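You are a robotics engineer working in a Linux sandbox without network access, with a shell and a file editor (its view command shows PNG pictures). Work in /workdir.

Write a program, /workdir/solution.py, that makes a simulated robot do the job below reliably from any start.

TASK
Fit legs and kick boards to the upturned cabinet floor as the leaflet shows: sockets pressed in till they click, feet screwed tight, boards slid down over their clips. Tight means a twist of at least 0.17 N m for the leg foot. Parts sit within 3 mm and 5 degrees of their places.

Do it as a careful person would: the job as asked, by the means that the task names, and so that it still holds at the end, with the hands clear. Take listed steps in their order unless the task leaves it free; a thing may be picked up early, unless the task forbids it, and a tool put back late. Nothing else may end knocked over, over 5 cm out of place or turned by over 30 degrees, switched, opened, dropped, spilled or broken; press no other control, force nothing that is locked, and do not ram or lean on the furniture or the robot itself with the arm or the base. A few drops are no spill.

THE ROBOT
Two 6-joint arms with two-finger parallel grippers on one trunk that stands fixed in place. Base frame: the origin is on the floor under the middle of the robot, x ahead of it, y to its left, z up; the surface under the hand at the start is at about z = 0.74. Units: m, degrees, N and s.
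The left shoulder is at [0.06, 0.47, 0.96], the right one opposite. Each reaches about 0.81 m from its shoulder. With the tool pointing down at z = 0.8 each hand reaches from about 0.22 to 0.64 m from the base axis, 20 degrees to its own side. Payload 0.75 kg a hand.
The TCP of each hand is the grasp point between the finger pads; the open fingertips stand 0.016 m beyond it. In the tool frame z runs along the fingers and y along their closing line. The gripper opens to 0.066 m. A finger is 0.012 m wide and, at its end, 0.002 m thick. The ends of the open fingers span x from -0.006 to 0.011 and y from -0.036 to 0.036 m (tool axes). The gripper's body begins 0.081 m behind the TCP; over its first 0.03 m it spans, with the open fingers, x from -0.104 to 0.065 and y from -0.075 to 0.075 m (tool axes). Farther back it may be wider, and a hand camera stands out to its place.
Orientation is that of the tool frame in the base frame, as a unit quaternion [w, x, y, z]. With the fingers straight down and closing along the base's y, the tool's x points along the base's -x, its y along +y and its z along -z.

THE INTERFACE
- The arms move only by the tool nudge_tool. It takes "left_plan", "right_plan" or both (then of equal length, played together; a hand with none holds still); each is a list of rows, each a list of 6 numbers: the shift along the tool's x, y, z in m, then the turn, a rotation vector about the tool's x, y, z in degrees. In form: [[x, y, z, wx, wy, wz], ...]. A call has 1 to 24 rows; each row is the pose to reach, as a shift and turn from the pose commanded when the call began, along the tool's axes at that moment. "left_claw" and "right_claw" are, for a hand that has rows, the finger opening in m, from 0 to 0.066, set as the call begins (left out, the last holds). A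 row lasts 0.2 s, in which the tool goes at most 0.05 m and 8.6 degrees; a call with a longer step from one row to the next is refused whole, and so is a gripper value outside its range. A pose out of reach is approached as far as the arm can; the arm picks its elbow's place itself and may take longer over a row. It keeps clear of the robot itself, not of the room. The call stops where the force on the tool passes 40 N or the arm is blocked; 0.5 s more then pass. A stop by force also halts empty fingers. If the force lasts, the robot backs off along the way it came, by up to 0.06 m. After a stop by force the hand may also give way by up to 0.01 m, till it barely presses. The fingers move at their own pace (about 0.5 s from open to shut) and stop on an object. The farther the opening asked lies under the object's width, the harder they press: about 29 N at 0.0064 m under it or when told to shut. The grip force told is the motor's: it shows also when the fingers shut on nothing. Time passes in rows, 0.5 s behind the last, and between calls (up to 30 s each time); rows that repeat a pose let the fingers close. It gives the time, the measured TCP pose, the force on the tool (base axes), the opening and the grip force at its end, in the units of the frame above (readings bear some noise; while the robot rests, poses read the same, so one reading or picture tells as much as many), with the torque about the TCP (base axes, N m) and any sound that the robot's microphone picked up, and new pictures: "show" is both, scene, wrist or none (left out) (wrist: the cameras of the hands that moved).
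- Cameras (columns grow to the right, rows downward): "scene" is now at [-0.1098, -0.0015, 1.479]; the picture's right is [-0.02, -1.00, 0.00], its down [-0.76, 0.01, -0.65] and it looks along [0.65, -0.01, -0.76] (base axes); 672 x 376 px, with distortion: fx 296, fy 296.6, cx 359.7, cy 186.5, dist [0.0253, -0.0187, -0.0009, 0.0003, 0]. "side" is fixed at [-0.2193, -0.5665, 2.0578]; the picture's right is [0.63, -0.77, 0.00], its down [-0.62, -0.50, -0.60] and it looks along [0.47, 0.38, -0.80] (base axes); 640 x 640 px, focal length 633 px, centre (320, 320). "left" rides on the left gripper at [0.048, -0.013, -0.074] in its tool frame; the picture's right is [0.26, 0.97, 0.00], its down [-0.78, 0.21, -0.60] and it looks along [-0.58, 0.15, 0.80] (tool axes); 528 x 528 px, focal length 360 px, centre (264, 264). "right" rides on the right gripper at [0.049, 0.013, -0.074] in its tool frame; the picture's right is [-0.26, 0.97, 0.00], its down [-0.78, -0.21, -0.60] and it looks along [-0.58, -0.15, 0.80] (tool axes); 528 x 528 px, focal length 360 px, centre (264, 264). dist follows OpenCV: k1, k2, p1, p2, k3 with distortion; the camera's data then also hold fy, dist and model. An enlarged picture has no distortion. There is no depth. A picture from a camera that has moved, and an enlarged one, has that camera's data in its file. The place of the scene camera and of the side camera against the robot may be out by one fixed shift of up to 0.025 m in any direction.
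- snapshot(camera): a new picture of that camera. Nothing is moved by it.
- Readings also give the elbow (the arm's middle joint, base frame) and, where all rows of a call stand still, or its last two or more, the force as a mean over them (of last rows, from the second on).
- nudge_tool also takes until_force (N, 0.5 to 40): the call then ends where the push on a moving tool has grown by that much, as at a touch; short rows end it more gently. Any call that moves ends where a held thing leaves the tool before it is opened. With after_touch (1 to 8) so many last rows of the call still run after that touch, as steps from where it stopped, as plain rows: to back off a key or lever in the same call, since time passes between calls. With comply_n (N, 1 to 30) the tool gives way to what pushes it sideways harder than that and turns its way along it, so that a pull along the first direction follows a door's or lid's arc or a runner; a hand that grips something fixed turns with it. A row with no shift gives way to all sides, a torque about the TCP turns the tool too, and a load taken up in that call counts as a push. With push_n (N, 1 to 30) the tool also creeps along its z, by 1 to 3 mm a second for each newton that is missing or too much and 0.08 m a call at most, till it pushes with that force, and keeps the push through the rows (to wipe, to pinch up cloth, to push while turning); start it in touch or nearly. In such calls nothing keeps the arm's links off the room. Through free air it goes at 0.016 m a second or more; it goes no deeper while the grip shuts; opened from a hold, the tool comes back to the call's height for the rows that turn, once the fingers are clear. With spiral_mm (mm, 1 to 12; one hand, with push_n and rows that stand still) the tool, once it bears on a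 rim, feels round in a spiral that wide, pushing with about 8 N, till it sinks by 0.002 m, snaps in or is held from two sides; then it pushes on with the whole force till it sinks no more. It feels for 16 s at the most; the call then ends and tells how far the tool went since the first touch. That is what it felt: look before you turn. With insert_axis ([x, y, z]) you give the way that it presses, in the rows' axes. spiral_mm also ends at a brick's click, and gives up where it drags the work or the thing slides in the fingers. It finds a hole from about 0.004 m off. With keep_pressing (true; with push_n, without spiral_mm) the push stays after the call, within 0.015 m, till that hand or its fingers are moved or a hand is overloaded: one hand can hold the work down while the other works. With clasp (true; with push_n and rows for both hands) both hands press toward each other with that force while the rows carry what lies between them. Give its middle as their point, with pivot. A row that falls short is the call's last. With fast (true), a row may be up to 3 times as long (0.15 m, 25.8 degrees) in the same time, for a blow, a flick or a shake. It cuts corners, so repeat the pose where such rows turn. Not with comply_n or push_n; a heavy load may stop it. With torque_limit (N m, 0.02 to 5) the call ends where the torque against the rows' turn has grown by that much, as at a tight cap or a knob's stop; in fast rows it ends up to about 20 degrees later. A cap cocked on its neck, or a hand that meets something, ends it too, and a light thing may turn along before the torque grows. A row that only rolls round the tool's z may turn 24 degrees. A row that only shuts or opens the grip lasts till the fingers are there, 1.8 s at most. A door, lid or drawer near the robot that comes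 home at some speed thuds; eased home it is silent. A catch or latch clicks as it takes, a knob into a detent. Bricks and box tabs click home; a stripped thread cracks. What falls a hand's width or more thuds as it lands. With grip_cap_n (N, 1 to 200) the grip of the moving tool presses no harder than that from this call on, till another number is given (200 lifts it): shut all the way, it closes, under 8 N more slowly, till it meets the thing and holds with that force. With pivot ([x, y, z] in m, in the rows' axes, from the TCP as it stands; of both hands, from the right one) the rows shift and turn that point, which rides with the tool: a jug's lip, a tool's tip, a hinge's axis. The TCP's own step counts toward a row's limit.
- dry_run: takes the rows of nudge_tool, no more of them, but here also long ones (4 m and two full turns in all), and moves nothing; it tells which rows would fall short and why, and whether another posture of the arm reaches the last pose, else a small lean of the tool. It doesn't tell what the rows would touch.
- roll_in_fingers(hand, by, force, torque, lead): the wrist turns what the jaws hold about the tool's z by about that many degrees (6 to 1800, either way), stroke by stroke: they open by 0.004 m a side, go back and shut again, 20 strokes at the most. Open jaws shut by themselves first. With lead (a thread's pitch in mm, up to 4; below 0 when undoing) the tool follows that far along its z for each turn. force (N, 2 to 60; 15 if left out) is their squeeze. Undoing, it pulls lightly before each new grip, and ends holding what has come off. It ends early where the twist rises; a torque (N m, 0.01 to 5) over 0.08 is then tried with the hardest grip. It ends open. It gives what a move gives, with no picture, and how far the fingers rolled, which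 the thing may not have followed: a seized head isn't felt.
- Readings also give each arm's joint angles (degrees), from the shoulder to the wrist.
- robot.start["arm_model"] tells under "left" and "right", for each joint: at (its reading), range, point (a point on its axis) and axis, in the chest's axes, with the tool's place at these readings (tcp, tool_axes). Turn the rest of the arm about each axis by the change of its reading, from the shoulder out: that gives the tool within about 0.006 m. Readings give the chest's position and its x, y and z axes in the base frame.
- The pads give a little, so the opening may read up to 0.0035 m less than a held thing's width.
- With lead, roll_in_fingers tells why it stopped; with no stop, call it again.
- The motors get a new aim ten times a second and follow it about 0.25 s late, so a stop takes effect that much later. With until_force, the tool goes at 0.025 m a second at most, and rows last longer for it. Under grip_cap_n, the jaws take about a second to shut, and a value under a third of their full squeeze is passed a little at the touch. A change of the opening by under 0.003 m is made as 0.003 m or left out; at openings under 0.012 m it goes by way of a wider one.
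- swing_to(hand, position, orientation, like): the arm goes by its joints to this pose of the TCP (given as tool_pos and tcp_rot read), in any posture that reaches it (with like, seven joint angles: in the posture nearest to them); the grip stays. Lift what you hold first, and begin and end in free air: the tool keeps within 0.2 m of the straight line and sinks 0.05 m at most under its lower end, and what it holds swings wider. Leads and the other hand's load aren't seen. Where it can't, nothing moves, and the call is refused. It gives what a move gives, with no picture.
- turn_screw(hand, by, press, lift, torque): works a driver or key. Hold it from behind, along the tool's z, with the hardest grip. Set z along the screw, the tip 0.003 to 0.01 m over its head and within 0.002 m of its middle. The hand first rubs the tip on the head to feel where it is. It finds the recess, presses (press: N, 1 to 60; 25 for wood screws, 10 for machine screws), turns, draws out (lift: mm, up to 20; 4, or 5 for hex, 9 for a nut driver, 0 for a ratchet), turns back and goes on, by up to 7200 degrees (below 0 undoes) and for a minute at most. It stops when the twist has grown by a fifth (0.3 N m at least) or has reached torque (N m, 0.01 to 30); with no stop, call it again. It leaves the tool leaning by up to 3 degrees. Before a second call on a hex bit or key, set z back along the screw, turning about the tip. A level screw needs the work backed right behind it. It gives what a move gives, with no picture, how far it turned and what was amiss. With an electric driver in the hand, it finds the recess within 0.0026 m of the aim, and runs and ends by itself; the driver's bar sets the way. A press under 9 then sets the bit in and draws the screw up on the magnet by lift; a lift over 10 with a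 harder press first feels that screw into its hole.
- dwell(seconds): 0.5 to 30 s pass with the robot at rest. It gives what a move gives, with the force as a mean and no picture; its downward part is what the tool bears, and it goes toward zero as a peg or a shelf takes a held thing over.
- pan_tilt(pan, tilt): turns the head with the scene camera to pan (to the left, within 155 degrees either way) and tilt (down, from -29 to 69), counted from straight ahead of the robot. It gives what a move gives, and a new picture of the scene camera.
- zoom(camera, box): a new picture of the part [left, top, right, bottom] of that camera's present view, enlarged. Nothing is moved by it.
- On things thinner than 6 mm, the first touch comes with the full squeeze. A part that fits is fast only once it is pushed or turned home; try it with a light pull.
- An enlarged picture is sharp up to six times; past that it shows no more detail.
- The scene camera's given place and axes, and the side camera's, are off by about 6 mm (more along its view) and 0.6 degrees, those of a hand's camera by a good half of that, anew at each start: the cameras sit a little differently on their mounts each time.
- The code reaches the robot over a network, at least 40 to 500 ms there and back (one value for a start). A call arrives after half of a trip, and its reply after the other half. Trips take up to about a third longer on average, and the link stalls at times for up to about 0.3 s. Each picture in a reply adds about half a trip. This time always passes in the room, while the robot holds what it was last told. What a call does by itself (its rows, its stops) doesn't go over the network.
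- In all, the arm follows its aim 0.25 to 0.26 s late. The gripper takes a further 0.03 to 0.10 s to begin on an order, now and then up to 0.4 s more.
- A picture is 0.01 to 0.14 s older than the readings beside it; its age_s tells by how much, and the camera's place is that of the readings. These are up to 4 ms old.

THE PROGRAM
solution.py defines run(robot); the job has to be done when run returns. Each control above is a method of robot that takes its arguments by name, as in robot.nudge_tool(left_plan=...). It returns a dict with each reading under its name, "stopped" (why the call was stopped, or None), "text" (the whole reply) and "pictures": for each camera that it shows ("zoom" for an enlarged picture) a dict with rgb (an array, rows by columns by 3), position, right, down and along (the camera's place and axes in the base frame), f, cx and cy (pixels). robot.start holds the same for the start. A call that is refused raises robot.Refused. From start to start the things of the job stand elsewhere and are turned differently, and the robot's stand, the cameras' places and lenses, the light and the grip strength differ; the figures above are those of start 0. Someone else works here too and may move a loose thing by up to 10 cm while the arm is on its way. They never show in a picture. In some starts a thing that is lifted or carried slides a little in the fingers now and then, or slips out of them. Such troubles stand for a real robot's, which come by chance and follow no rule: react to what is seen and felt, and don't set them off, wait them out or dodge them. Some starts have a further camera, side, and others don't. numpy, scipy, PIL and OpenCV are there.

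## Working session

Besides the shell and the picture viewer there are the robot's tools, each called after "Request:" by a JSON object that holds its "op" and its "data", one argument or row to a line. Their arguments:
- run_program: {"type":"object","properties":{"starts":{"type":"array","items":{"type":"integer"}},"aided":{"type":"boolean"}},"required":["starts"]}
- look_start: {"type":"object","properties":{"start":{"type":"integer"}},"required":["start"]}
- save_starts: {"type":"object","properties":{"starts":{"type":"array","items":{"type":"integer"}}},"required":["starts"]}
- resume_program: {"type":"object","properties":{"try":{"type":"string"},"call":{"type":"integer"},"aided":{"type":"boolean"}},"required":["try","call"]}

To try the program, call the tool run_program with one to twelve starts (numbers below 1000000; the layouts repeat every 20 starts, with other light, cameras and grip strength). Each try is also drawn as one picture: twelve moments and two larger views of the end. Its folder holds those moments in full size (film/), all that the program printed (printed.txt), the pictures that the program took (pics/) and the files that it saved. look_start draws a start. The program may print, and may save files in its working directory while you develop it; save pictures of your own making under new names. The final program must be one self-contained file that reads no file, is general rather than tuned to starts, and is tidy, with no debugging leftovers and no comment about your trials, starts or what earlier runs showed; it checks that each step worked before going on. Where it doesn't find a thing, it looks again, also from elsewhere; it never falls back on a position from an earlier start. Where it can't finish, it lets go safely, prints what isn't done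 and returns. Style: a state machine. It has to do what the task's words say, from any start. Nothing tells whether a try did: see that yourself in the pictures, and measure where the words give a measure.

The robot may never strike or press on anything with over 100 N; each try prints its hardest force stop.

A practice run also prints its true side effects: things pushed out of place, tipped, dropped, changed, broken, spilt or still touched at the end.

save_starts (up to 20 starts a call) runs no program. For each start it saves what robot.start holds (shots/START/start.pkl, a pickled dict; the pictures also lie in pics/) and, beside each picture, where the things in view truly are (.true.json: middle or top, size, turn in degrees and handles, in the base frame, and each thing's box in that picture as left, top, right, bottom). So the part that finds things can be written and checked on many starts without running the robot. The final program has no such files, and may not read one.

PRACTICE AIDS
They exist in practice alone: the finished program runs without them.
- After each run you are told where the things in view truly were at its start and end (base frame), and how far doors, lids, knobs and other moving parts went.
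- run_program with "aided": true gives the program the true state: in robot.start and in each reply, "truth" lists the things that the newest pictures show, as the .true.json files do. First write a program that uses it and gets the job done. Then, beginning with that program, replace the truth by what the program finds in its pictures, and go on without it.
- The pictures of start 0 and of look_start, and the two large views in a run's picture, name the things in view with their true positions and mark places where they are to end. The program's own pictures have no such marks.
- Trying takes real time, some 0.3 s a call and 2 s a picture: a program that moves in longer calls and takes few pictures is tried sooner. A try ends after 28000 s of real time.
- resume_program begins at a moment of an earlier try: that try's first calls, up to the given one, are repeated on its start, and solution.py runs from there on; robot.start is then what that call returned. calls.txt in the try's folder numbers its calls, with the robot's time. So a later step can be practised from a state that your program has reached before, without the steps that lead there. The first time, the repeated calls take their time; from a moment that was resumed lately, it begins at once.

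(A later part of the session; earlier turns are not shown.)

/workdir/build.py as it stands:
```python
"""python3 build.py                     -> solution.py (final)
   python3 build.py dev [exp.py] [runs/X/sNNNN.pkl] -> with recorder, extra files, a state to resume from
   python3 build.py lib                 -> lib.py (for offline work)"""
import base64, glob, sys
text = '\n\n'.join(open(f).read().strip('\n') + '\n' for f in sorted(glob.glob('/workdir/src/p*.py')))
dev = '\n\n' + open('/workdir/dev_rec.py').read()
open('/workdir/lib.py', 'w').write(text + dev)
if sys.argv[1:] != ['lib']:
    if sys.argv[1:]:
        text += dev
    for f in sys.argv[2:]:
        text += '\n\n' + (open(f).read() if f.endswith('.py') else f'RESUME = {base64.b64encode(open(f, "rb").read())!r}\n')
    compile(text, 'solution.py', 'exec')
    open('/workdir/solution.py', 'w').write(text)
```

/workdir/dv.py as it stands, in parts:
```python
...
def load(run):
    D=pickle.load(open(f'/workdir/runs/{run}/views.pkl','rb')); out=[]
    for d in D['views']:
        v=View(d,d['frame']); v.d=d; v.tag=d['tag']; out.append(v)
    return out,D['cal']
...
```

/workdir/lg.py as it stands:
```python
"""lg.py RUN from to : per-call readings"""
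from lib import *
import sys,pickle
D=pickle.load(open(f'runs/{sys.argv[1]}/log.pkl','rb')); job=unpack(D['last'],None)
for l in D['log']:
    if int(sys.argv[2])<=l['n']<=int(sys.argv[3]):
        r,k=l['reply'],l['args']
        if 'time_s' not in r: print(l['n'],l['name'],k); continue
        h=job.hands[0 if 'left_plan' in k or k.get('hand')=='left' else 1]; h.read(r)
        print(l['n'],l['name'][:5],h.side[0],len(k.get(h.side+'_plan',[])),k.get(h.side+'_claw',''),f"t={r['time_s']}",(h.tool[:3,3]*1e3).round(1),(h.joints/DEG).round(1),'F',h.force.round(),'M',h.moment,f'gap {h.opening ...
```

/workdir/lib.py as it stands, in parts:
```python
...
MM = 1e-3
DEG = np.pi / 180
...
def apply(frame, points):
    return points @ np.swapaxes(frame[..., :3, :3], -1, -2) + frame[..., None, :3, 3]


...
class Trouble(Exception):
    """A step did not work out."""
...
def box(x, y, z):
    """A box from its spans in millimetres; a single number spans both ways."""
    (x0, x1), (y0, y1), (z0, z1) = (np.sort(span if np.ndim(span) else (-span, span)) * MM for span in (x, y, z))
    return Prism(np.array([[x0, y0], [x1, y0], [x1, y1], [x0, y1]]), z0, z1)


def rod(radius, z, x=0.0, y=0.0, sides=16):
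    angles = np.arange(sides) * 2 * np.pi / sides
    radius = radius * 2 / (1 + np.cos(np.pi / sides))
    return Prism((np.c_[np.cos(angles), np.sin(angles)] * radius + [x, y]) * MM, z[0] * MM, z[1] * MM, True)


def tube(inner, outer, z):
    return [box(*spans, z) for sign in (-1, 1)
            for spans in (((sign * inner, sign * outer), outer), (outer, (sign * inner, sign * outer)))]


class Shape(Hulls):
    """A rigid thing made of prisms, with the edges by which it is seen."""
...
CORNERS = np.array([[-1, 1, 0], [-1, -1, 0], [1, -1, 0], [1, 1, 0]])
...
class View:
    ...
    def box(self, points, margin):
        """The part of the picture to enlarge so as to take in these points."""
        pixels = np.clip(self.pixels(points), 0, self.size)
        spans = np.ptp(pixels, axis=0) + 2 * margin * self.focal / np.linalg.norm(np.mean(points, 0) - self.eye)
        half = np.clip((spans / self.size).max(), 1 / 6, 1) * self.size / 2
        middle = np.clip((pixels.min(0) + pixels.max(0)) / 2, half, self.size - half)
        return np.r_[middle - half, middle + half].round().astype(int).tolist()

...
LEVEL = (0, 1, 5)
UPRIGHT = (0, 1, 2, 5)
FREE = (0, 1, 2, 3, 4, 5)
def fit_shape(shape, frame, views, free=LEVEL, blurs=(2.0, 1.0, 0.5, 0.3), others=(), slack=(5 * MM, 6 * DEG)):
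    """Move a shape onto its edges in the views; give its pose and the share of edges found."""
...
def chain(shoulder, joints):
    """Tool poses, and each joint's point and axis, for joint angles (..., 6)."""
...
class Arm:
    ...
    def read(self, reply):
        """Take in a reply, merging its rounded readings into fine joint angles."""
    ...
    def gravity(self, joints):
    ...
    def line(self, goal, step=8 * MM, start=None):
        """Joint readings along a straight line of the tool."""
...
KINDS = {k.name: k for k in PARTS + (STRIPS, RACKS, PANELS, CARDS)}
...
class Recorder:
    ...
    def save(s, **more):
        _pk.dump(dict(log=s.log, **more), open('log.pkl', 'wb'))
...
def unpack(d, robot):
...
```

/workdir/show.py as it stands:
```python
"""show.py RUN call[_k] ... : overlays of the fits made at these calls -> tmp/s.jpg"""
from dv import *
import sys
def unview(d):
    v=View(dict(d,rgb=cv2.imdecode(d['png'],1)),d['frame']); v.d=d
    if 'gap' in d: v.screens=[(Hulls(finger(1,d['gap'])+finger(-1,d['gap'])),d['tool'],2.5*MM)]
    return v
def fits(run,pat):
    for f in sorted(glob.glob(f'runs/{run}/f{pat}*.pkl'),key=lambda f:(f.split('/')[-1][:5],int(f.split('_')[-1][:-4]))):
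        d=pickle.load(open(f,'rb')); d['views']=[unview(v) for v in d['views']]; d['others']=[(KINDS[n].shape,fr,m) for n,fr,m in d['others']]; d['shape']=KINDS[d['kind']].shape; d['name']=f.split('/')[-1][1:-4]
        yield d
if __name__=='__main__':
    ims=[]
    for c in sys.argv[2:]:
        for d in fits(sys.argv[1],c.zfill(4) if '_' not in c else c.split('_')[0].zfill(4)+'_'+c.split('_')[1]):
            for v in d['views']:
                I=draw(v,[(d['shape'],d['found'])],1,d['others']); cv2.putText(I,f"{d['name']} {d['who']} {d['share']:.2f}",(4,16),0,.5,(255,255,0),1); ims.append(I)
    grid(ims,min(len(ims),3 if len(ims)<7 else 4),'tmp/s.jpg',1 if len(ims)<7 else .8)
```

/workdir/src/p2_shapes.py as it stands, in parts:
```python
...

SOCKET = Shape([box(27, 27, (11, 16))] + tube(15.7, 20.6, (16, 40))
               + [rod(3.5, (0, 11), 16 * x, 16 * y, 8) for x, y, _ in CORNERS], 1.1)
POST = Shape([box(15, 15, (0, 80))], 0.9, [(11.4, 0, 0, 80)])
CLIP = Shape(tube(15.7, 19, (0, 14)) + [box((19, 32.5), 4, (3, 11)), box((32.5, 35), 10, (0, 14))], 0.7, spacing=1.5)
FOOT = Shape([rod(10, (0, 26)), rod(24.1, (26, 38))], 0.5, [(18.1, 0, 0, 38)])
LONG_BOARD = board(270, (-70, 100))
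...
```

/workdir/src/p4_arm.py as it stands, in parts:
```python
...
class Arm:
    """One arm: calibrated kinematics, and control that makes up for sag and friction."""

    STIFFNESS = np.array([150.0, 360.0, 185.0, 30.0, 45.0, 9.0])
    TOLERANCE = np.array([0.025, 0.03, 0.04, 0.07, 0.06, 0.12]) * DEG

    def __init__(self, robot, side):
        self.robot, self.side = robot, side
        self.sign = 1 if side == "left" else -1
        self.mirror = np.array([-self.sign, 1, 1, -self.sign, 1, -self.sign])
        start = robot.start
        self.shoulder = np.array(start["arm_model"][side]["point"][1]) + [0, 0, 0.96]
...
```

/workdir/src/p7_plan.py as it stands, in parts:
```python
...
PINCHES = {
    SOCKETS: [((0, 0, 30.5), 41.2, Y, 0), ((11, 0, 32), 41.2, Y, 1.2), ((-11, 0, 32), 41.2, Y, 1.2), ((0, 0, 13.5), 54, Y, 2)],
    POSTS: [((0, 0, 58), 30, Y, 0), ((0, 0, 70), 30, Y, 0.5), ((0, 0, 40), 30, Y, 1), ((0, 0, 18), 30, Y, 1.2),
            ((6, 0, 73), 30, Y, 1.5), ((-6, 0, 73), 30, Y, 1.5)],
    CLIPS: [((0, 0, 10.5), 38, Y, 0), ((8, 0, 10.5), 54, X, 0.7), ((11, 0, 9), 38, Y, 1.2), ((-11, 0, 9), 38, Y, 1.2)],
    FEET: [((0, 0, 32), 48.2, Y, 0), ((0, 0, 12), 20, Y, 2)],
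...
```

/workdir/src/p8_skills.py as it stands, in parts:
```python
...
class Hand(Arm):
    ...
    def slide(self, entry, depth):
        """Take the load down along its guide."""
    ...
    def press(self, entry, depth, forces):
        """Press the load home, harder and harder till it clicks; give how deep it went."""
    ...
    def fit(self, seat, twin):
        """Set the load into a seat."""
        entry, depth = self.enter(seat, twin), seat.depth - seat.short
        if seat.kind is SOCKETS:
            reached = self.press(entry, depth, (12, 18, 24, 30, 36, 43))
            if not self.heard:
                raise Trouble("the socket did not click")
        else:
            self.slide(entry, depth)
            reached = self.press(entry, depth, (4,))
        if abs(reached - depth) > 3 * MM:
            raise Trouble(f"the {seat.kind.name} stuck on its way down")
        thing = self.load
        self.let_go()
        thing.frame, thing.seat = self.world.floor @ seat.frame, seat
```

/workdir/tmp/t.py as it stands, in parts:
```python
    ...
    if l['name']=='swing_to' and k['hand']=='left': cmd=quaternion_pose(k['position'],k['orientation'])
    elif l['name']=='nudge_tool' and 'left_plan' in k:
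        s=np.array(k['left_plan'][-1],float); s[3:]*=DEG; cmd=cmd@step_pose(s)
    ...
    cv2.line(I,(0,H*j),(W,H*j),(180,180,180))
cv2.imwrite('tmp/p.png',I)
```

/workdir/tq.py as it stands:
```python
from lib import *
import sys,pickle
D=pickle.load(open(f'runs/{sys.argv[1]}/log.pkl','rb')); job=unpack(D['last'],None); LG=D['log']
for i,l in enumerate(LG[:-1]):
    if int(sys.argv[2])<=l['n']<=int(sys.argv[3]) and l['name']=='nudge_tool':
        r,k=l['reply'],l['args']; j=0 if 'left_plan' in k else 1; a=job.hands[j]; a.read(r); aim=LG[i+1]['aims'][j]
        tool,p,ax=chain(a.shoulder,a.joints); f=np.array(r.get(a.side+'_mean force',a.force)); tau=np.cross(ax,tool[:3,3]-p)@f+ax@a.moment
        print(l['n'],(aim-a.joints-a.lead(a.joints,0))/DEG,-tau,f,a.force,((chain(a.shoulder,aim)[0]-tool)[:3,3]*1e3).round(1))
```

```bash
cd /workdir; for s in 0 2; do echo "--- $s"; sed -n '/== foot/,$p' runs/025_start$s/o.txt | cut -c1-190; done
```

```text
--- 0
[116] == foot #15 right at [ 558. -423.  759.] tilt 0 cost 0.0 t=220 real=296/251
[118]   seen [ 0.02 -0.52  0.   -2.51] 0.81 0.44 0.64
[119]     free [ 0.5  2.   0.2  0.1 -0.2  0.4] [0. 0. 2.]
[120]     free [ 2.4  0.8  1.7  0.  -0.5  0.3] [-0. -0.  1.]
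[121]     free [ 0.5 -0.6  1.  -0.2 -0.2 -0.2] [-0. -1.  2.]
[124]   in hand [ 1.61 -0.04 -0.75 -0.44  1.86 -0.88] gap 47.0 0.57
[127]   in hand [ 0.24 -0.1  -0.07  0.32  0.23  1.17] gap 47.0 0.56
[127]   entry [-0.04  0.22 -2.33 -0.11] 0.76 tilt 2 [52. 47. 51. -2. 79.  6.]
[128]     to 0.0 F0: [ 1.7 -1.4  3.4  0.  -0.2 -0.3] [-0. -0.  5.]
[129]     to 0.0 F0: [ 0.  -0.6  2.7 -0.   0.2 -0.1] [ 1. -0.  1.]
[130]     to -5.5 F1: [-0.6  0.3 -6.3 -0.2  0.1  0.2] [2. 2. 8.]
[131]     to -10.0 F0: [ 0.   0.6 -6.8 -0.1 -0.1  0.2] [ 2.  1. 10.]
[132]     to -10.0 F4: [-0.2  0.5 -6.8  0.2 -0.2  0.1] [ 1.  1. 11.]
[133]     to -10.0 F9: [-0.1  0.6 -6.9 -0.1 -0.   0.1] [-3. -3. 13.]
[134]     to 0.0 F4: [ 0.1  0.7 -6.9  0.  -0.1  0.1] [ 2.  1. 13.]
[135]     to 0.0 F0: [ 0.1  0.7 -6.8  0.  -0.1  0.2] [-0. -1.  7.]
[135] >>> Setback: the foot stuck on its way down
[135] Traceback (most recent call last):
  File "solution.py", line 1969, in run
    try: main(robot, job)
         ~~~~^^^^^^^^^^^^
  File "solution.py", line 1985, in main
    foot = next(t for t in w.all(FEET) if t.seat); foot.frame = raised(foot.frame, seat.short)
StopIteration

[135] END t=264 real=354/308
--- 2
```

```bash
cd /workdir && for s in 0 2 3; do echo "--- $s"; sed -n '1,40p' runs/025_start$s/o.txt | grep -v -e '^ ' -e Trace| cut -c1-150; done; python3 - <<'E'
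from show import *
for run,c in (('025_start0','0127'),('025_start0','0124'),('025_start0','0118'),('023_start0','0494'),('023_start0','0497')):
    for d in fits(run,c): print(run,d['name'],d['kind'],d['who'],round(d['share'],2),(d['found'][:3,3]*1e3).round(1),np.round(d['found'][:3,2],3))
E
python3 show.py 025_start0 118 124 127
```

```text
--- 0
[63]   NEW [] missing []
[63] == socket #3 left at [499. 252. 760.] tilt 15 cost 0.2 t=90 real=147/107
[65]   seen [0.36 0.25 0.   0.11] 0.74 0.60
[66]     free [ 1.3  1.7  1.   0.1 -0.1  0.3] [-2.  1.  2.]
[67]     free [ 1.2  1.1 -0.3 -0.  -0.   0.1] [-4.  2.  1.]
[70]   in hand [-2.23  0.48  0.97  0.24  0.77 -0.09] gap 40.0 0.68
[72]   in hand [ 1.47 -0.05  3.93  0.21  0.97 -0.31] gap 40.0 0.66
[72]   entry [-0.32 -0.33  0.1  -0.06] 0.93 tilt 17 [-53.  57.  50.  -6.  60.  46.]
[73]     to 0.0 F0: [-1.1  0.3  2.4  0.2  0.  -0.3] [1. 1. 1.]
[74]     to -5.5 F1: [ 0.6 -1.3 -3.  -0.4 -0.3 -0.1] [-1. -0.  4.]
[75]     to -4.0 F3: [ 0.6 -1.5 -5.4 -0.5 -0.4 -0.1] [-1.  1.  6.]
[76]     to 0.0 F12: [ 0.7 -1.5 -8.2 -0.4 -0.6 -0.2] [-2.  2. 15.]
[77]     to 0.0 F18: [ 0.5 -1.6 -8.8 -0.5 -0.6 -0.2] [ 2. -5. 16.]
[78]     to 0.0 F24: [  0.5  -1.6 -10.6  -0.6  -1.   -0.1] [ 5. -8. 17.]
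[79]     to 0.0 F30: [  0.6  -1.5 -10.6  -0.6  -1.1  -0.1] [ 10. -14.  25.]
[80]     to 0.0 F36: [  0.7  -1.3 -10.8  -0.5  -1.4  -0.3] [ 12. -18.  29.]
[81]    !! nudge_tool snap None
[81]     to 0.0 F43: [  0.6  -0.1 -12.1   0.1  -1.9  -0.8] [ 11. -15.  32.]
[82]     to 0.0 F0: [  0.8  -0.3 -12.5   0.1  -1.9  -0.8] [-3.  4.  1.]
[88]   floor [-0.79  1.43 -0.16] 0.80
[90] == post #7 left at [669. 339. 780.] tilt 15 cost 0.1 t=166 real=227/185
[92]   seen [ 1.63  0.17  0.   -1.45] 0.63 0.51
[93]     free [-0.4 -2.9  0.  -0.1 -0.1 -0.1] [-4.  1.  2.]
[94]     free [-0.8 -0.9 -0.8  0.3  0.1 -0.2] [-6.  1.  1.]
[95]     free [ 1.3 -1.4  1.8  0.2 -0.2 -0.2] [-7.  2.  1.]
[96]     free [ 0.1 -0.3  0.9 -0.2 -0.2  0.1] [-8.  1.  2.]
[99]   in hand [-0.95  0.74  1.08 -0.18 -0.08  0.13] gap 29.2 0.72
[102]   in hand [ 0.15 -0.25 -0.3   0.09 -0.07 -0.22] gap 29.2 0.76
[102]   entry [-0.81 -1.16 -1.08 -0.15] 0.70 tilt 15 [-54.  55.  42.  -4.  71.  43.]
[103]     to 0.0 F0: [-1.6  0.3  1.9  0.2  0.2  0.1] [-0.  1.  1.]
[104]     to 0.0 F0: [ 0.3 -0.3  1.3 -0.1 -0.3 -0.4] [-1.  0.  0.]
[105]     to -5.5 F1: [ 0.5 -0.6 -7.9 -0.1 -0.1 -0.1] [ 0.  1. -1.]
[106]     to -24.0 F0: [  0.4  -0.5 -22.4  -0.2  -0.1   0. ] [-2.  3.  1.]
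[107]     to 0.0 F4: [  0.7  -0.5 -23.7  -0.2  -0.2  -0. ] [ 1. -2.  8.]
[108]     to 0.0 F0: [  0.7  -0.6 -23.7  -0.2  -0.2  -0. ] [-3.  4.  3.]
[114]   floor [-0.06  0.13 -0.03] 0.81
[116] == foot #15 right at [ 558. -423.  759.] tilt 0 cost 0.0 t=220 real=296/251
[118]   seen [ 0.02 -0.52  0.   -2.51] 0.81 0.44 0.64
[119]     free [ 0.5  2.   0.2  0.1 -0.2  0.4] [0. 0. 2.]
[120]     free [ 2.4  0.8  1.7  0.  -0.5  0.3] [-0. -0.  1.]
--- 2
[64]   NEW [] missing []
[64] == socket #0 right at [335. 142. 760.] tilt 35 cost 0.6 t=88 real=136/107
[67]   seen [ 0.17  0.59  0.   -0.09] 0.79 0.67
[68]     free [-3.2  1.2  1.1  0.1 -0.1  0.2] [-3. -6.  1.]
[69]     free [ 0.9  2.2  0.5  0.1 -0.   0. ] [-2. -7.  2.]
[70]     free [ 0.3  0.6 -0.2 -0.   0.1 -0. ] [-2. -6.  1.]
[73]   in hand [-0.34 -0.12  0.96 -0.16  0.09 -0.14] gap 39.8 0.67
[75]   in hand [ 0.22 -0.07 -0.08  0.02  0.5   0.01] gap 39.8 0.65
[75]   entry [-0.09 -0.34  0.24  0.01] 0.72 tilt 36 [ 52.  63.  42. -35.  55.  64.]
[76]     to 0.0 F0: [ 1.5 -0.9  1.8 -0.1  0.  -0.4] [-5. -8.  3.]
[77]     to 0.0 F0: [ 0.6 -0.9  2.8 -0.2 -0.   0.2] [-4. -4.  2.]
[78]     to -5.5 F1: [ 2.7  2.3  2.7  0.5 -0.9  0.3] [-4. -5.  7.]
[79]     to -5.5 F1: [ 0.4 -0.2 -0.5  0.3 -0.5  0. ] [-2. -3.  3.]
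[80]     to -5.5 F1: [-0.3 -0.5 -0.9  0.2 -0.4 -0.1] [-4. -7.  5.]
[81]     to -5.5 F1: [ 1.2  1.1  2.6  0.5 -0.8 -0. ] [-4. -6.  7.]
[82]     to -5.5 F1: [-0.7 -0.5 -0.4  0.1 -0.5  0.1] [-2. -2.  5.]
[83]     to -5.5 F1: [-0.   1.3  2.7  0.7 -0.8  0.1] [-4. -6.  5.]
[84]     to 10.0 F0: [-0.9  3.1 18.3  1.  -0.5  0.3] [ 6.  8. -2.]
[86]   in hand [ 1.43  0.01  2.57 -0.04 -0.9  -0.06] gap 39.8 0.64
[86]   entry [-2.84 -1.63  0.21  0.14] 0.70 tilt 35 [ 52.  63.  43. -34.  55.  63.]
[87]     to 0.0 F0: [-1.3  1.4  8.4  0.7 -0.4  0.3] [ 0. -0.  1.]
[88]     to 0.0 F0: [-1.   0.8  4.8  0.2 -0.1  0.2] [-0. -1.  1.]
[89]     to -5.5 F1: [ 0.6  0.1 -3.   0.1 -0.6 -0. ] [0. 1. 4.]
[90]     to -4.0 F3: [ 0.8  0.  -5.6  0.1 -0.8 -0.1] [-3. -4.  4.]
[91]     to 0.0 F12: [ 0.7 -0.2 -7.5  0.5 -0.9  0. ] [ 1. -1. 13.]
[92]     to 0.0 F18: [ 0.8 -0.1 -8.   1.  -0.6 -0.2] [ 7.  6. 16.]
[93]     to 0.0 F24: [-0.1  0.1 -9.9  1.9 -0.  -0.5] [13. 11. 17.]
[94]     to 0.0 F30: [ -1.5  -0.3 -11.7   2.6   0.8  -1. ] [16. 14. 24.]
[95]    !! nudge_tool snap None
[95]     to 0.0 F36: [ -5.1  -0.8 -14.4   3.3   2.2  -1.8] [15. 13. 26.]
[96]     to 0.0 F0: [ -4.9  -0.7 -14.4   3.2   1.9  -1.9] [1. 1. 2.]
[96] >>> Setback: the socket stuck on its way down
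[96] == post #4 left at [343. 234. 780.] tilt 50 cost 1.2 t=181 real=251/221
[99]   seen [-0.18  0.27  0.   -1.35] 0.78 0.67
[100]     free [-0.1  0.6  0.5  0.2  0.  -0.1] [-0. -1.  1.]
[101]     free [-0.4 -0.1 -0.8 -0.1  0.2  0. ] [ 0. -0.  1.]
[104]   in hand [ 1.45 -1.    2.15 -0.39  0.34  0.33] gap 29.3 0.75
--- 3
[63]   NEW [('strip', 564, -371, 0.4, 'up')] missing []
[63] == socket #0 right at [ 376. -209.  760.] tilt 50 cost 1.6 t=107 real=159/121
[66]   seen [-0.39  0.12  0.   -0.14] 0.72 0.55
[67]     free [ 0.3  1.7  0.8  0.1 -0.1  0.1] [-2. -2.  2.]
[68]     free [-0.3  0.  -0.1  0.4  0.2 -0.3] [-1. -2.  1.]
[71]   in hand [-0.76 -0.67  1.91 -0.18 -0.02 -0.11] gap 40.0 0.74
[73]   in hand [ 0.11  0.01 -0.02 -0.05  0.07  0.05] gap 40.0 0.73
[73]   entry [ 0.47 -0.42  0.07  0.01] 0.75 tilt 50 [ 45.  68.  41. -54.  41.  69.]
[74]     to 0.0 F0: [-0.3  3.8  6.1  0.3 -0.4  0.3] [-2. -3.  2.]
[75]     to 0.0 F0: [-0.6  0.8  1.2  0.1  0.1  0.1] [-1. -1.  1.]
[76]     to -5.5 F1: [ 1.  -0.5 -2.3  0.1 -0.3 -0.2] [-7. -5.  5.]
[77]     to -4.0 F3: [ 1.1 -0.5 -4.9  0.1 -0.2 -0.4] [-8. -6.  7.]
[78]     to 0.0 F12: [ 1.   0.1 -6.6  0.5 -0.  -0.4] [-0. -0. 13.]
[79]     to 0.0 F18: [ 0.9  0.3 -7.9  1.8  0.2 -0.5] [ 5.  3. 14.]
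[80]     to 0.0 F24: [ 0.3  0.6 -8.7  2.6  0.7 -0.8] [11.  8. 16.]
[81]     to 0.0 F30: [ -2.7   0.7 -11.1   3.8   1.5  -1.4] [13. 10. 20.]
[82]    !! nudge_tool snap None
[82]     to 0.0 F36: [ -7.1  -0.4 -14.7   4.6   2.7  -1.9] [15. 12. 24.]
[83]     to 0.0 F0: [ -7.3  -1.7 -13.4   4.1   2.4  -1.7] [-8. -6.  1.]
[83] >>> Setback: the socket stuck on its way down
[83] == post #4 right at [389. -89. 780.] tilt 50 cost 2.0 t=182 real=243/198
[86]   seen [-1.77  0.58  0.    1.61] 0.74 0.58
[87]     to 0.0 F0: [ 0.9  0.1  6.  -0.4 -1.3  0.9] [-1. -2.  2.]
[88]     to 0.0 F0: [-0.5  0.4  0.5  0.2  0.2 -0.2] [-1. -3.  1.]
[89]     to 0.0 F0: [ 0.4 -0.8 -0.2  0.3 -0.  -0.2] [-1. -3.  2.]
[92]   in hand [-1.96 -0.07  3.33 -0.02  0.51  0.65] gap 29.0 0.88
025_start0 0127_16 foot measure_load 0.56 [388.1   7.7 859.3] [0.   0.01 1.  ]
025_start0 0127_17 post survey_seat 0.76 [412.6 -36.7 760.7] [-0.03  0.02  1.  ]
025_start0 0124_15 foot measure_load 0.57 [ 556.5 -423.6  771.5] [ 0.03 -0.01  1.  ]
025_start0 0118_12 foot sight 0.81 [ 557.6 -423.4  740. ] [0. 0. 1.]
025_start0 0118_13 foot sight 0.44 [ 556.6 -423.1  748. ] [0. 0. 1.]
025_start0 0118_14 foot sight 0.64 [ 557.6 -423.5  740. ] [0. 0. 1.]
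023_start0 0494_3 foot measure_load 0.61 [ 556.2 -425.5  770.6] [0.03 0.   1.  ]
023_start0 0497_4 foot measure_load 0.64 [388.6   8.  855.6] [-0.01 -0.01  1.  ]
023_start0 0497_5 post survey_seat 0.76 [412.8 -40.1 760.5] [-0.03  0.02  1.  ]
```

View /workdir/tmp/s.jpg

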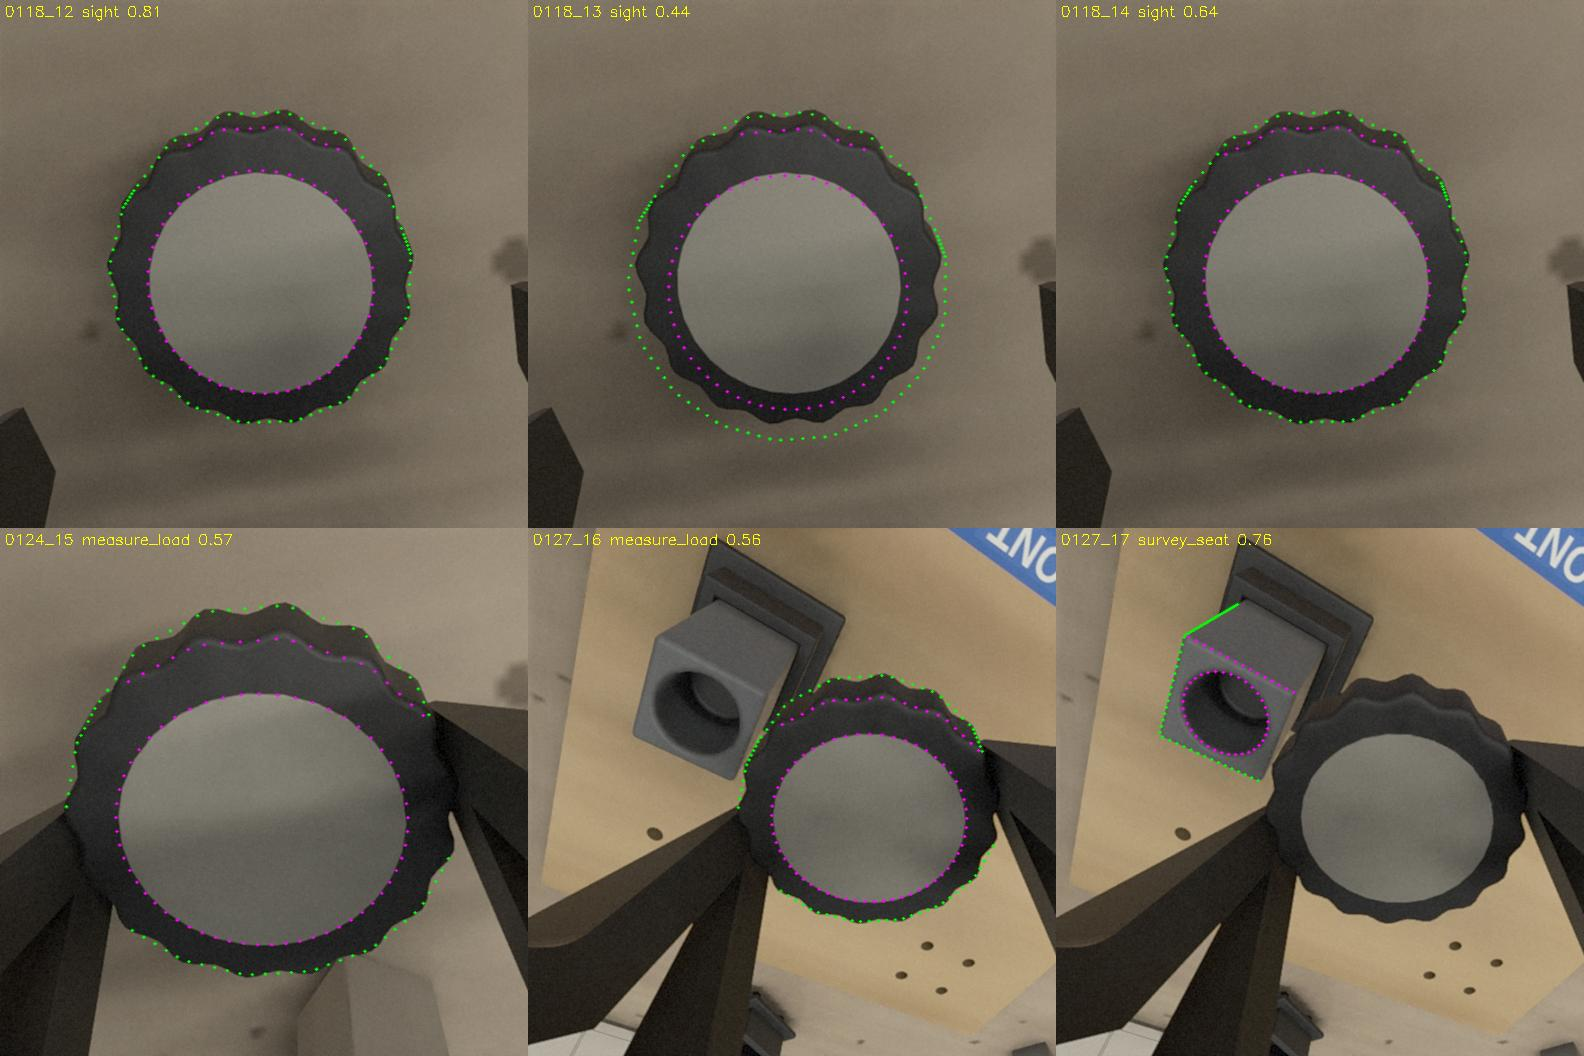

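```bash
cd /workdir && python3 build.py lib && python3 tq.py 025_start2 90 96; python3 tq.py 025_start0 75 82; python3 tq.py 025_start3 77 83; python3 lg.py 025_start2 90 96
```

```text
90 [0.03 1.24 0.63 0.49 0.01 0.38] [ 0.42  2.41  0.5   0.42 -0.49  0.21] [-3.31 -4.87  4.82] [-2.9 -4.5  4.2] [-0.2  1.4  3.5]
91 [0.16 2.83 0.83 1.71 1.   0.51] [0.26 9.48 5.79 1.65 1.42 0.26] [ 2.89  1.4  13.4 ] [ 1.3 -0.8 13.4] [ -8.2  -4.  -18.4]
92 [0.27 3.04 2.39 2.   0.84 0.94] [ 0.26 11.85  8.02  2.25  2.5   0.43] [ 7.38  5.5  15.67] [ 6.9  6.1 16.5] [-14.5  -8.5 -30.6]
93 [0.33 3.77 2.59 2.62 1.66 0.69] [ 0.37 15.3  11.24  2.73  4.01  0.23] [12.76 10.76 18.75] [13.  10.6 17.2] [-19.6 -13.  -41.3]
94 [0.33 4.06 3.68 3.26 1.73 0.65] [ 0.02 17.81 13.09  3.04  4.5   0.28] [14.77 13.77 22.16] [15.6 13.8 23.8] [-25.4 -17.6 -51.5]
95 [0.3  4.43 4.54 3.4  1.8  0.69] [ 0.38 20.76 14.45  3.51  4.55  0.4 ] [13.93 11.95 27.  ] [15.  13.3 26.1] [-29.8 -22.6 -60.2]
96 [-0.02  0.68  0.51  0.12 -0.22  0.23] [-0.27  1.82  1.22  0.28  0.39  0.13] [0.9 1.2 2.5] [0.9 1.2 2.5] [ 2.6  3.  11.3]
75 [0.11 1.55 0.37 0.09 0.15 0.14] [ 0.45  3.53  1.79  0.16  0.08 -0.15] [-0.55  0.01  6.  ] [-0.9  0.7  6.1] [ 1.4 -0.1  1.2]
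76 [0.14 2.35 1.76 0.4  0.11 0.21] [0.7  8.78 4.46 0.56 0.45 0.02] [-1.9   0.75 14.51] [-2.3  2.5 15.4] [ -3.1   8.4 -15.5]
77 [0.08 2.97 2.16 1.04 0.69 0.07] [ 0.51 11.12  7.13  0.72  2.03  0.14] [ 2.11 -4.89 16.11] [ 1.8 -4.7 16.1] [ -6.   14.1 -24.8]
78 [0.15 3.66 2.2  1.2  1.82 0.1 ] [ 0.25 13.76 10.15  0.84  3.66  0.1 ] [  7.27 -11.4   18.15] [ 5.3 -8.1 16.7] [ -9.1  20.1 -32.9]
79 [0.1  3.96 3.43 1.56 1.63 0.06] [ 0.09 17.74 12.7   0.97  4.14  0.11] [  9.23 -13.63  24.39] [ 10.4 -14.4  25.4] [-13.   26.3 -42.6]
80 [ 0.16  4.53  4.1   1.69  1.96 -0.05] [ 0.2  20.79 15.1   1.03  5.08  0.11] [ 11.25 -16.88  28.24] [ 12.4 -17.7  29.1] [-16.5  32.6 -51.9]
81 [ 0.29  5.15  4.77  1.47  2.36 -0.  ] [ 0.3  21.95 15.48  1.03  5.07  0.13] [ 10.04 -15.54  30.24] [ 10.6 -15.3  32.4] [-20.5  39.4 -61.4]
82 [ 0.08  0.81  0.57 -0.06 -0.33  0.11] [-0.09 -0.19 -0.98 -0.09 -0.72 -0.03] [-2.7  4.2  0.8] [-2.7  4.2  0.8] [ 2.6 -2.7  8.3]
77 [-0.22  1.39  0.3   0.27 -0.14  0.46] [ 0.15  3.44  0.64  0.31 -1.07  0.14] [-7.85 -6.33  7.5 ] [-8.2 -5.9  6.9] [ 3.  -0.1  5.4]
78 [-0.16  2.92  1.01  1.63  0.5   0.92] [0.01 8.99 5.06 1.63 0.7  0.39] [-0.03 -0.89 12.92] [-0.3 -0.1 12.8] [ -4.8  -6.2 -21. ]
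79 [ 0.07  4.19  0.24  3.24  2.07 -0.48] [-0.18 12.31  8.21  2.26  2.19  0.32] [ 6.94  4.46 15.16] [ 5.4  3.1 14.5] [-10.3  -9.3 -34.8]
80 [-0.07  4.26  2.15  3.73  1.5   0.54] [-0.56 14.    9.86  2.59  3.01  0.35] [10.7  7.9 16.3] [10.7  7.9 16.3] [-16.1 -14.5 -48.9]
81 [-0.12  5.09  2.25  4.63  1.99 -0.22] [-0.26 17.09 12.27  3.07  3.49  0.24] [14.38 10.74 19.64] [13.3 10.3 19.7] [-20.3 -18.9 -60.8]
82 [-0.11  5.62  2.66  5.47  2.5  -0.02] [-0.65 19.4  13.76  3.53  3.89  0.53] [15.23 11.73 22.89] [15.2 11.7 23.8] [-25.6 -23.2 -70.7]
83 [-0.28  1.37 -0.96  0.79  0.01 -0.16] [ 0.08 -0.68 -1.66 -0.36 -1.16 -0.1 ] [-7.6 -5.7  1.2] [-7.6 -5.7  1.2] [ 6.4  2.7 13.2]
90 nudge r 5  t=174.1 [540.5 -16.2 794.9] [ 52.   62.8  44.  -35.5  53.6  64.4] F [-3. -4.  4.] M [ 0.17 -0.11  0.39] gap 39.8 30.8 
91 nudge r 3  t=175.2 [540.3 -16.7 793.1] [ 51.9  62.4  45.1 -35.8  52.6  65. ] F [ 1. -1. 13.] M [ 0.11 -0.2   0.4 ] gap 39.8 31.6 
92 nudge r 3  t=176.4 [540.6 -17.  792.5] [ 51.7  62.3  45.3 -35.2  52.3  65. ] F [ 7.  6. 16.] M [-0.04 -0.21  0.5 ] gap 39.8 31.0 
93 nudge r 3  t=177.6 [540.1 -17.5 790.7] [ 51.5  62.   46.  -34.4  51.5  65.2] F [13. 11. 17.] M [ 0.09 -0.31  0.34] gap 39.8 31.4 
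94 nudge r 3  t=178.8 [539.3 -18.4 788.8] [ 51.2  61.9  46.3 -33.3  51.3  65.3] F [16. 14. 24.] M [-0.24 -0.17  0.17] gap 40.2 30.6 
95 nudge r 3  t=179.9 [536.8 -19.4 786.2] [ 51.   61.9  46.4 -31.6  51.7  65.2] F [15. 13. 26.] M [-0.25 -0.35  0.3 ] gap 40.6 30.8 snap
96 nudge r 3  t=181.1 [536.7 -19.2 786.2] [ 51.1  61.9  46.5 -32.1  51.6  65.6] F [1. 1. 2.] M [-0.07  0.03  0.11] gap 40.2 30.5 
```

```bash
cd /workdir && cat > zb.py <<'E'
from show import *
import lib, sys
rows={}
def collect():
    out=[]
    for run in ('021_start0','021_start4','021_start9','022_start0','025_start0','025_start2','025_start3','024_start0','023_start0'):
        last={}
        for d in fits(run,''):
            if d['who'] in('sight','survey_seat') and d['share']>.5: last[d['name'][:4],d['who']]=d
        out+=last.values()
    return out
D=collect()
def test(tag):
    rows={}
    for d in D:
        shape=KINDS[d['kind']].shape; f=d['found']
        f,sh=fit_shape(shape,f,d['views'],FREE if d['who']!='sight' and d['kind']=='post' else UPRIGHT,(.8,.5,.3,.2),d['others'])
        z=f[2,3]*1e3; nom=min((740,758,747,763),key=lambda n:abs(n-z-1)) 
        if d['who']=='sight': nom=min((740,758),key=lambda n:abs(n-z))
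        rows.setdefault((d['kind'],d['who']),[]).append((z-nom,sh))
    print(tag)
    for k,r in sorted(rows.items()): r=np.array(r); print('  ',k,len(r),f'{np.median(r[:,0]):.2f} +- {r[:,0].std():.2f} share {r[:,1].mean():.2f}')
if __name__=='__main__':
    test('log')
    for d in D:
        for v in d['views']:
            g=cv2.GaussianBlur(v.rgb.astype(np.float32),(0,0),.7); v.shades=g/ (cv2.GaussianBlur(g,(0,0),12).mean(2,keepdims=True)*0+70)
    test('linear')
E
python3 zb.py
```

```text
log
   ('clip', 'sight') 6 -1.89 +- 0.48 share 0.79
   ('floor', 'survey_seat') 19 0.16 +- 0.29 share 0.76
   ('foot', 'sight') 3 0.08 +- 0.54 share 0.53
   ('post', 'sight') 10 -1.56 +- 0.27 share 0.69
   ('post', 'survey_seat') 7 -1.39 +- 0.57 share 0.73
   ('socket', 'sight') 21 -1.13 +- 0.45 share 0.73
   ('socket', 'survey_seat') 8 -0.95 +- 0.63 share 0.66
linear
   ('clip', 'sight') 6 -1.76 +- 0.49 share 0.80
   ('floor', 'survey_seat') 19 0.24 +- 0.29 share 0.84
   ('foot', 'sight') 3 0.66 +- 0.57 share 0.46
   ('post', 'sight') 10 -1.44 +- 0.29 share 0.73
   ('post', 'survey_seat') 7 -1.32 +- 0.61 share 0.74
   ('socket', 'sight') 21 -1.10 +- 0.42 share 0.69
   ('socket', 'survey_seat') 8 -0.80 +- 0.48 share 0.65
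```

```bash
cd /workdir && cat > stiff.py <<'E'
from lib import *
import pickle,glob
rows=[]
for f in sorted(glob.glob('runs/02[1-5]_start*/log.pkl')):
    D=pickle.load(open(f,'rb')); job=unpack(D['last'],None); LG=D['log']
    for i,l in enumerate(LG[:-1]):
        if l['name']=='nudge_tool' and not l['reply']['stopped'] and l['aims']:
            r,k=l['reply'],l['args']; j=0 if 'left_plan' in k else 1; a=job.hands[j]; a.read(r); aim=LG[i+1]['aims'][j]
            tool,p,ax=chain(a.shoulder,a.joints); tau=-(np.cross(ax,tool[:3,3]-p)@a.force+ax@a.moment)
            rows.append(np.r_[(aim-a.joints)/DEG,tau,a.gravity(a.joints),a.force[2],int(f.split('start')[1].split('/')[0]),j])
rows=np.array(rows); print(rows.shape); np.save('tmp/stiff.npy',rows)
I=np.full((600,900,3),255,np.uint8)
for k in range(6):
    e,t,g=rows[:,k],rows[:,6+k],rows[:,12+k]; ok=abs(e)<8
    A=np.c_[t,g,np.ones(len(t))]; w=ok*(1+3*(rows[:,18]>10)); c=np.linalg.lstsq(A*w[:,None],e*w)[0]
    print(k+1,'stiff',round(1/c[0]/DEG),'sag/tau',c[1].round(3),'const',c[2].round(2),'res',(e-A@c)[ok].std().round(2))
    x=e-A[:,1:]@c[1:]; sx=140/abs(x[ok]).max(); sy=140/abs(t).max(); ox,oy=150+300*(k%3),150+300*(k//3)
    cv2.line(I,(ox-140,oy),(ox+140,oy),(200,200,200)); cv2.line(I,(ox,oy-140),(ox,oy+140),(200,200,200)); cv2.putText(I,f'J{k+1} x{140/sx:.1f} y{140/sy:.1f}',(ox-140,oy-130),0,.45,(0,0,0))
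    for a,b,s in zip(x[ok],t[ok],rows[ok,19]): cv2.circle(I,(int(ox+a*sx),int(oy-b*sy)),1,{0:(255,0,0),2:(0,160,0),3:(0,0,255),4:(0,160,200),9:(200,0,200)}[int(s)],-1)
cv2.imwrite('tmp/p.png',I)
E
python3 stiff.py
```

```text
(980, 21)
1 stiff 293 sag/tau 0.0 const 0.03 res 0.26
2 stiff 270 sag/tau -0.034 const -0.62 res 0.55
3 stiff 244 sag/tau -0.143 const 0.05 res 0.46
4 stiff 49 sag/tau -0.763 const 0.02 res 0.28
5 stiff 130 sag/tau -0.175 const -0.02 res 0.38
6 stiff 38 sag/tau 0.766 const 0.01 res 0.33
```

View /workdir/tmp/p.png

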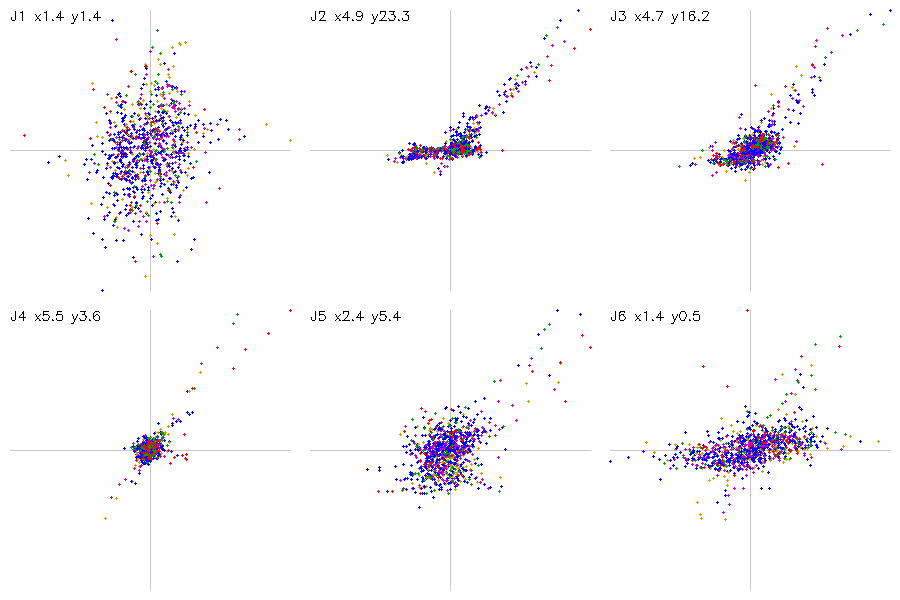

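```bash
cd /workdir && sed -i 's/STIFFNESS = np.array(\[150.0, 360.0, 185.0, 30.0, 45.0, 9.0\])/STIFFNESS = np.array([200.0, 280.0, 235.0, 47.0, 125.0, 35.0])/' src/p4_arm.py && cat > zd.py <<'E'
from zb import *
from scipy.optimize import minimize
mk={'socket':(lambda p:Shape([box(p[0],p[0],(11,p[1]))]+tube(p[2],p[3],(p[1],p[4]))+[rod(3.5,(0,11),16*x,16*y,8) for x,y,_ in CORNERS],p[5]),[27,16,15.7,20.6,40,1.1]),
'post':(lambda p:Shape([box(p[0],p[0],(0,p[1]))],p[2],[(p[3],0,0,p[1])]),[15,80,.9,11.4]),
'clip':(lambda p:Shape(tube(p[0],p[1],(0,p[2]))+[box((p[1],p[3]),4,(3,11)),box((p[3],p[4]),p[5],(0,p[2]))],p[6],spacing=1.5),[15.7,19,14,32.5,35,10,.7]),
'foot':(lambda p:Shape([rod(10,(0,26)),rod(p[0],(26,p[1]))],.5,[(p[2],0,0,p[1])]),[24.1,38,18.1])}
for name,(make,p0) in mk.items():
    ds=[d for d in D if d['kind']==name][:14]
    def score(p,ret=False):
        shape=make(p); sh=[];zs=[]
        for d in ds:
            f=d['found'].copy(); z=f[2,3]*1e3; nom=min((740,758) if d['who']=='sight' else (747,763),key=lambda n:abs(n-z-1))
            if ret: zs.append(fit_shape(shape,f,d['views'],FREE if d['who']!='sight' and name=='post' else UPRIGHT,(.8,.5,.3,.2),d['others'])[0][2,3]*1e3-nom); continue
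            eye=d['views'][0].eye; top=apply(f,np.array([[0,0,shape.high[2]]]))[0]; f[:3,3]+=(top-eye)*(nom*MM-f[2,3])/(top-eye)[2]
            sh.append(fit_shape(shape,f,d['views'],(0,1,3,4,5) if d['who']!='sight' and name=='post' else LEVEL,(.4,.2),d['others'])[1])
        return (np.median(zs),np.std(zs)) if ret else np.mean(sh)
    p=np.array(p0,float); best=score(p); print(name,p,round(best,3))
    for step in (.3,.15,.15):
        for k in range(len(p)):
            for s in (-step,step):
                while True:
                    q=p.copy(); q[k]+=s; v=score(q)
                    if v>best+.001: p,best=q,v
                    else: break
    print('   ',p,round(best,3),np.round(score(p,True),2),flush=True)
E
time python3 zd.py
```

```text
socket [27.  16.  15.7 20.6 40.   1.1] 0.529
    [26.7  16.15 15.1  20.3  39.85  0.8 ] 0.735 [0.11 0.33]
post [15.  80.   0.9 11.4] 0.535
    [14.7  79.85  0.75 11.4 ] 0.684 [0.1 0.5]
clip [15.7 19.  14.  32.5 35.  10.   0.7] 0.526
    [15.4  18.7  13.85 32.05 34.55  9.85  0.7 ] 0.774 [0.1  0.23]
foot [24.1 38.  18.1] 0.5
    [23.8  37.85 17.95] 0.578 [1.09 0.79]
real	0m9.905s
user	0m9.978s
sys	0m0.184s
```

```bash
cd /workdir && python3 - <<'E'
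p='src/p2_shapes.py'; s=open(p).read()
s=s.replace("SOCKET = Shape([box(27, 27, (11, 16))] + tube(15.7, 20.6, (16, 40))","SOCKET = Shape([box(26.7, 26.7, (11, 16))] + tube(15.15, 20.3, (16, 39.9))").replace("for x, y, _ in CORNERS], 1.1)","for x, y, _ in CORNERS], 0.8)")
s=s.replace("POST = Shape([box(15, 15, (0, 80))], 0.9, [(11.4, 0, 0, 80)])","POST = Shape([box(14.7, 14.7, (0, 79.9))], 0.75, [(11.4, 0, 0, 79.9)])")
s=s.replace("tube(15.7, 19, (0, 14)) + [box((19, 32.5), 4, (3, 11)), box((32.5, 35), 10, (0, 14))]","tube(15.4, 18.7, (0, 13.9)) + [box((18.7, 32.1), 4, (3, 11)), box((32.1, 34.6), 9.9, (0, 13.9))]")
s=s.replace("rod(24.1, (26, 38))], 0.5, [(18.1, 0, 0, 38)]","rod(23.9, (26, 38))], 0.5, [(18.0, 0, 0, 38)]")
open(p,'w').write(s)
p='src/p7_plan.py'; s=open(p).read()
s=s.replace("41.2","40.6").replace("13.5), 54, Y","13.5), 53.4, Y").replace("), 30, Y","), 29.4, Y").replace("), 38, Y","), 37.4, Y").replace("), 54, X","), 53.3, X")
open(p,'w').write(s)
p='src/p8_skills.py'; s=open(p).read()
s=s.replace('''            reached = self.press(entry, depth, (12, 18, 24, 30, 36, 43))
            if not self.heard:
                raise Trouble("the socket did not click")
        else:
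            self.slide(entry, depth)
            reached = self.press(entry, depth, (4,))
        if abs(reached - depth) > 3 * MM:
            raise Trouble(f"the {seat.kind.name} stuck on its way down")''','''            self.press(entry, depth, (12, 18, 24, 30, 36, 43))
            if not self.heard:
                raise Trouble("the socket did not click")
        else:
            self.slide(entry, depth)
            if self.press(entry, depth, (3,)) < depth - 3 * MM:
                raise Trouble(f"the {seat.kind.name} stuck on its way down")''')
open(p,'w').write(s)
E
python3 build.py dev exp17.py
```

```text
(no output)
```

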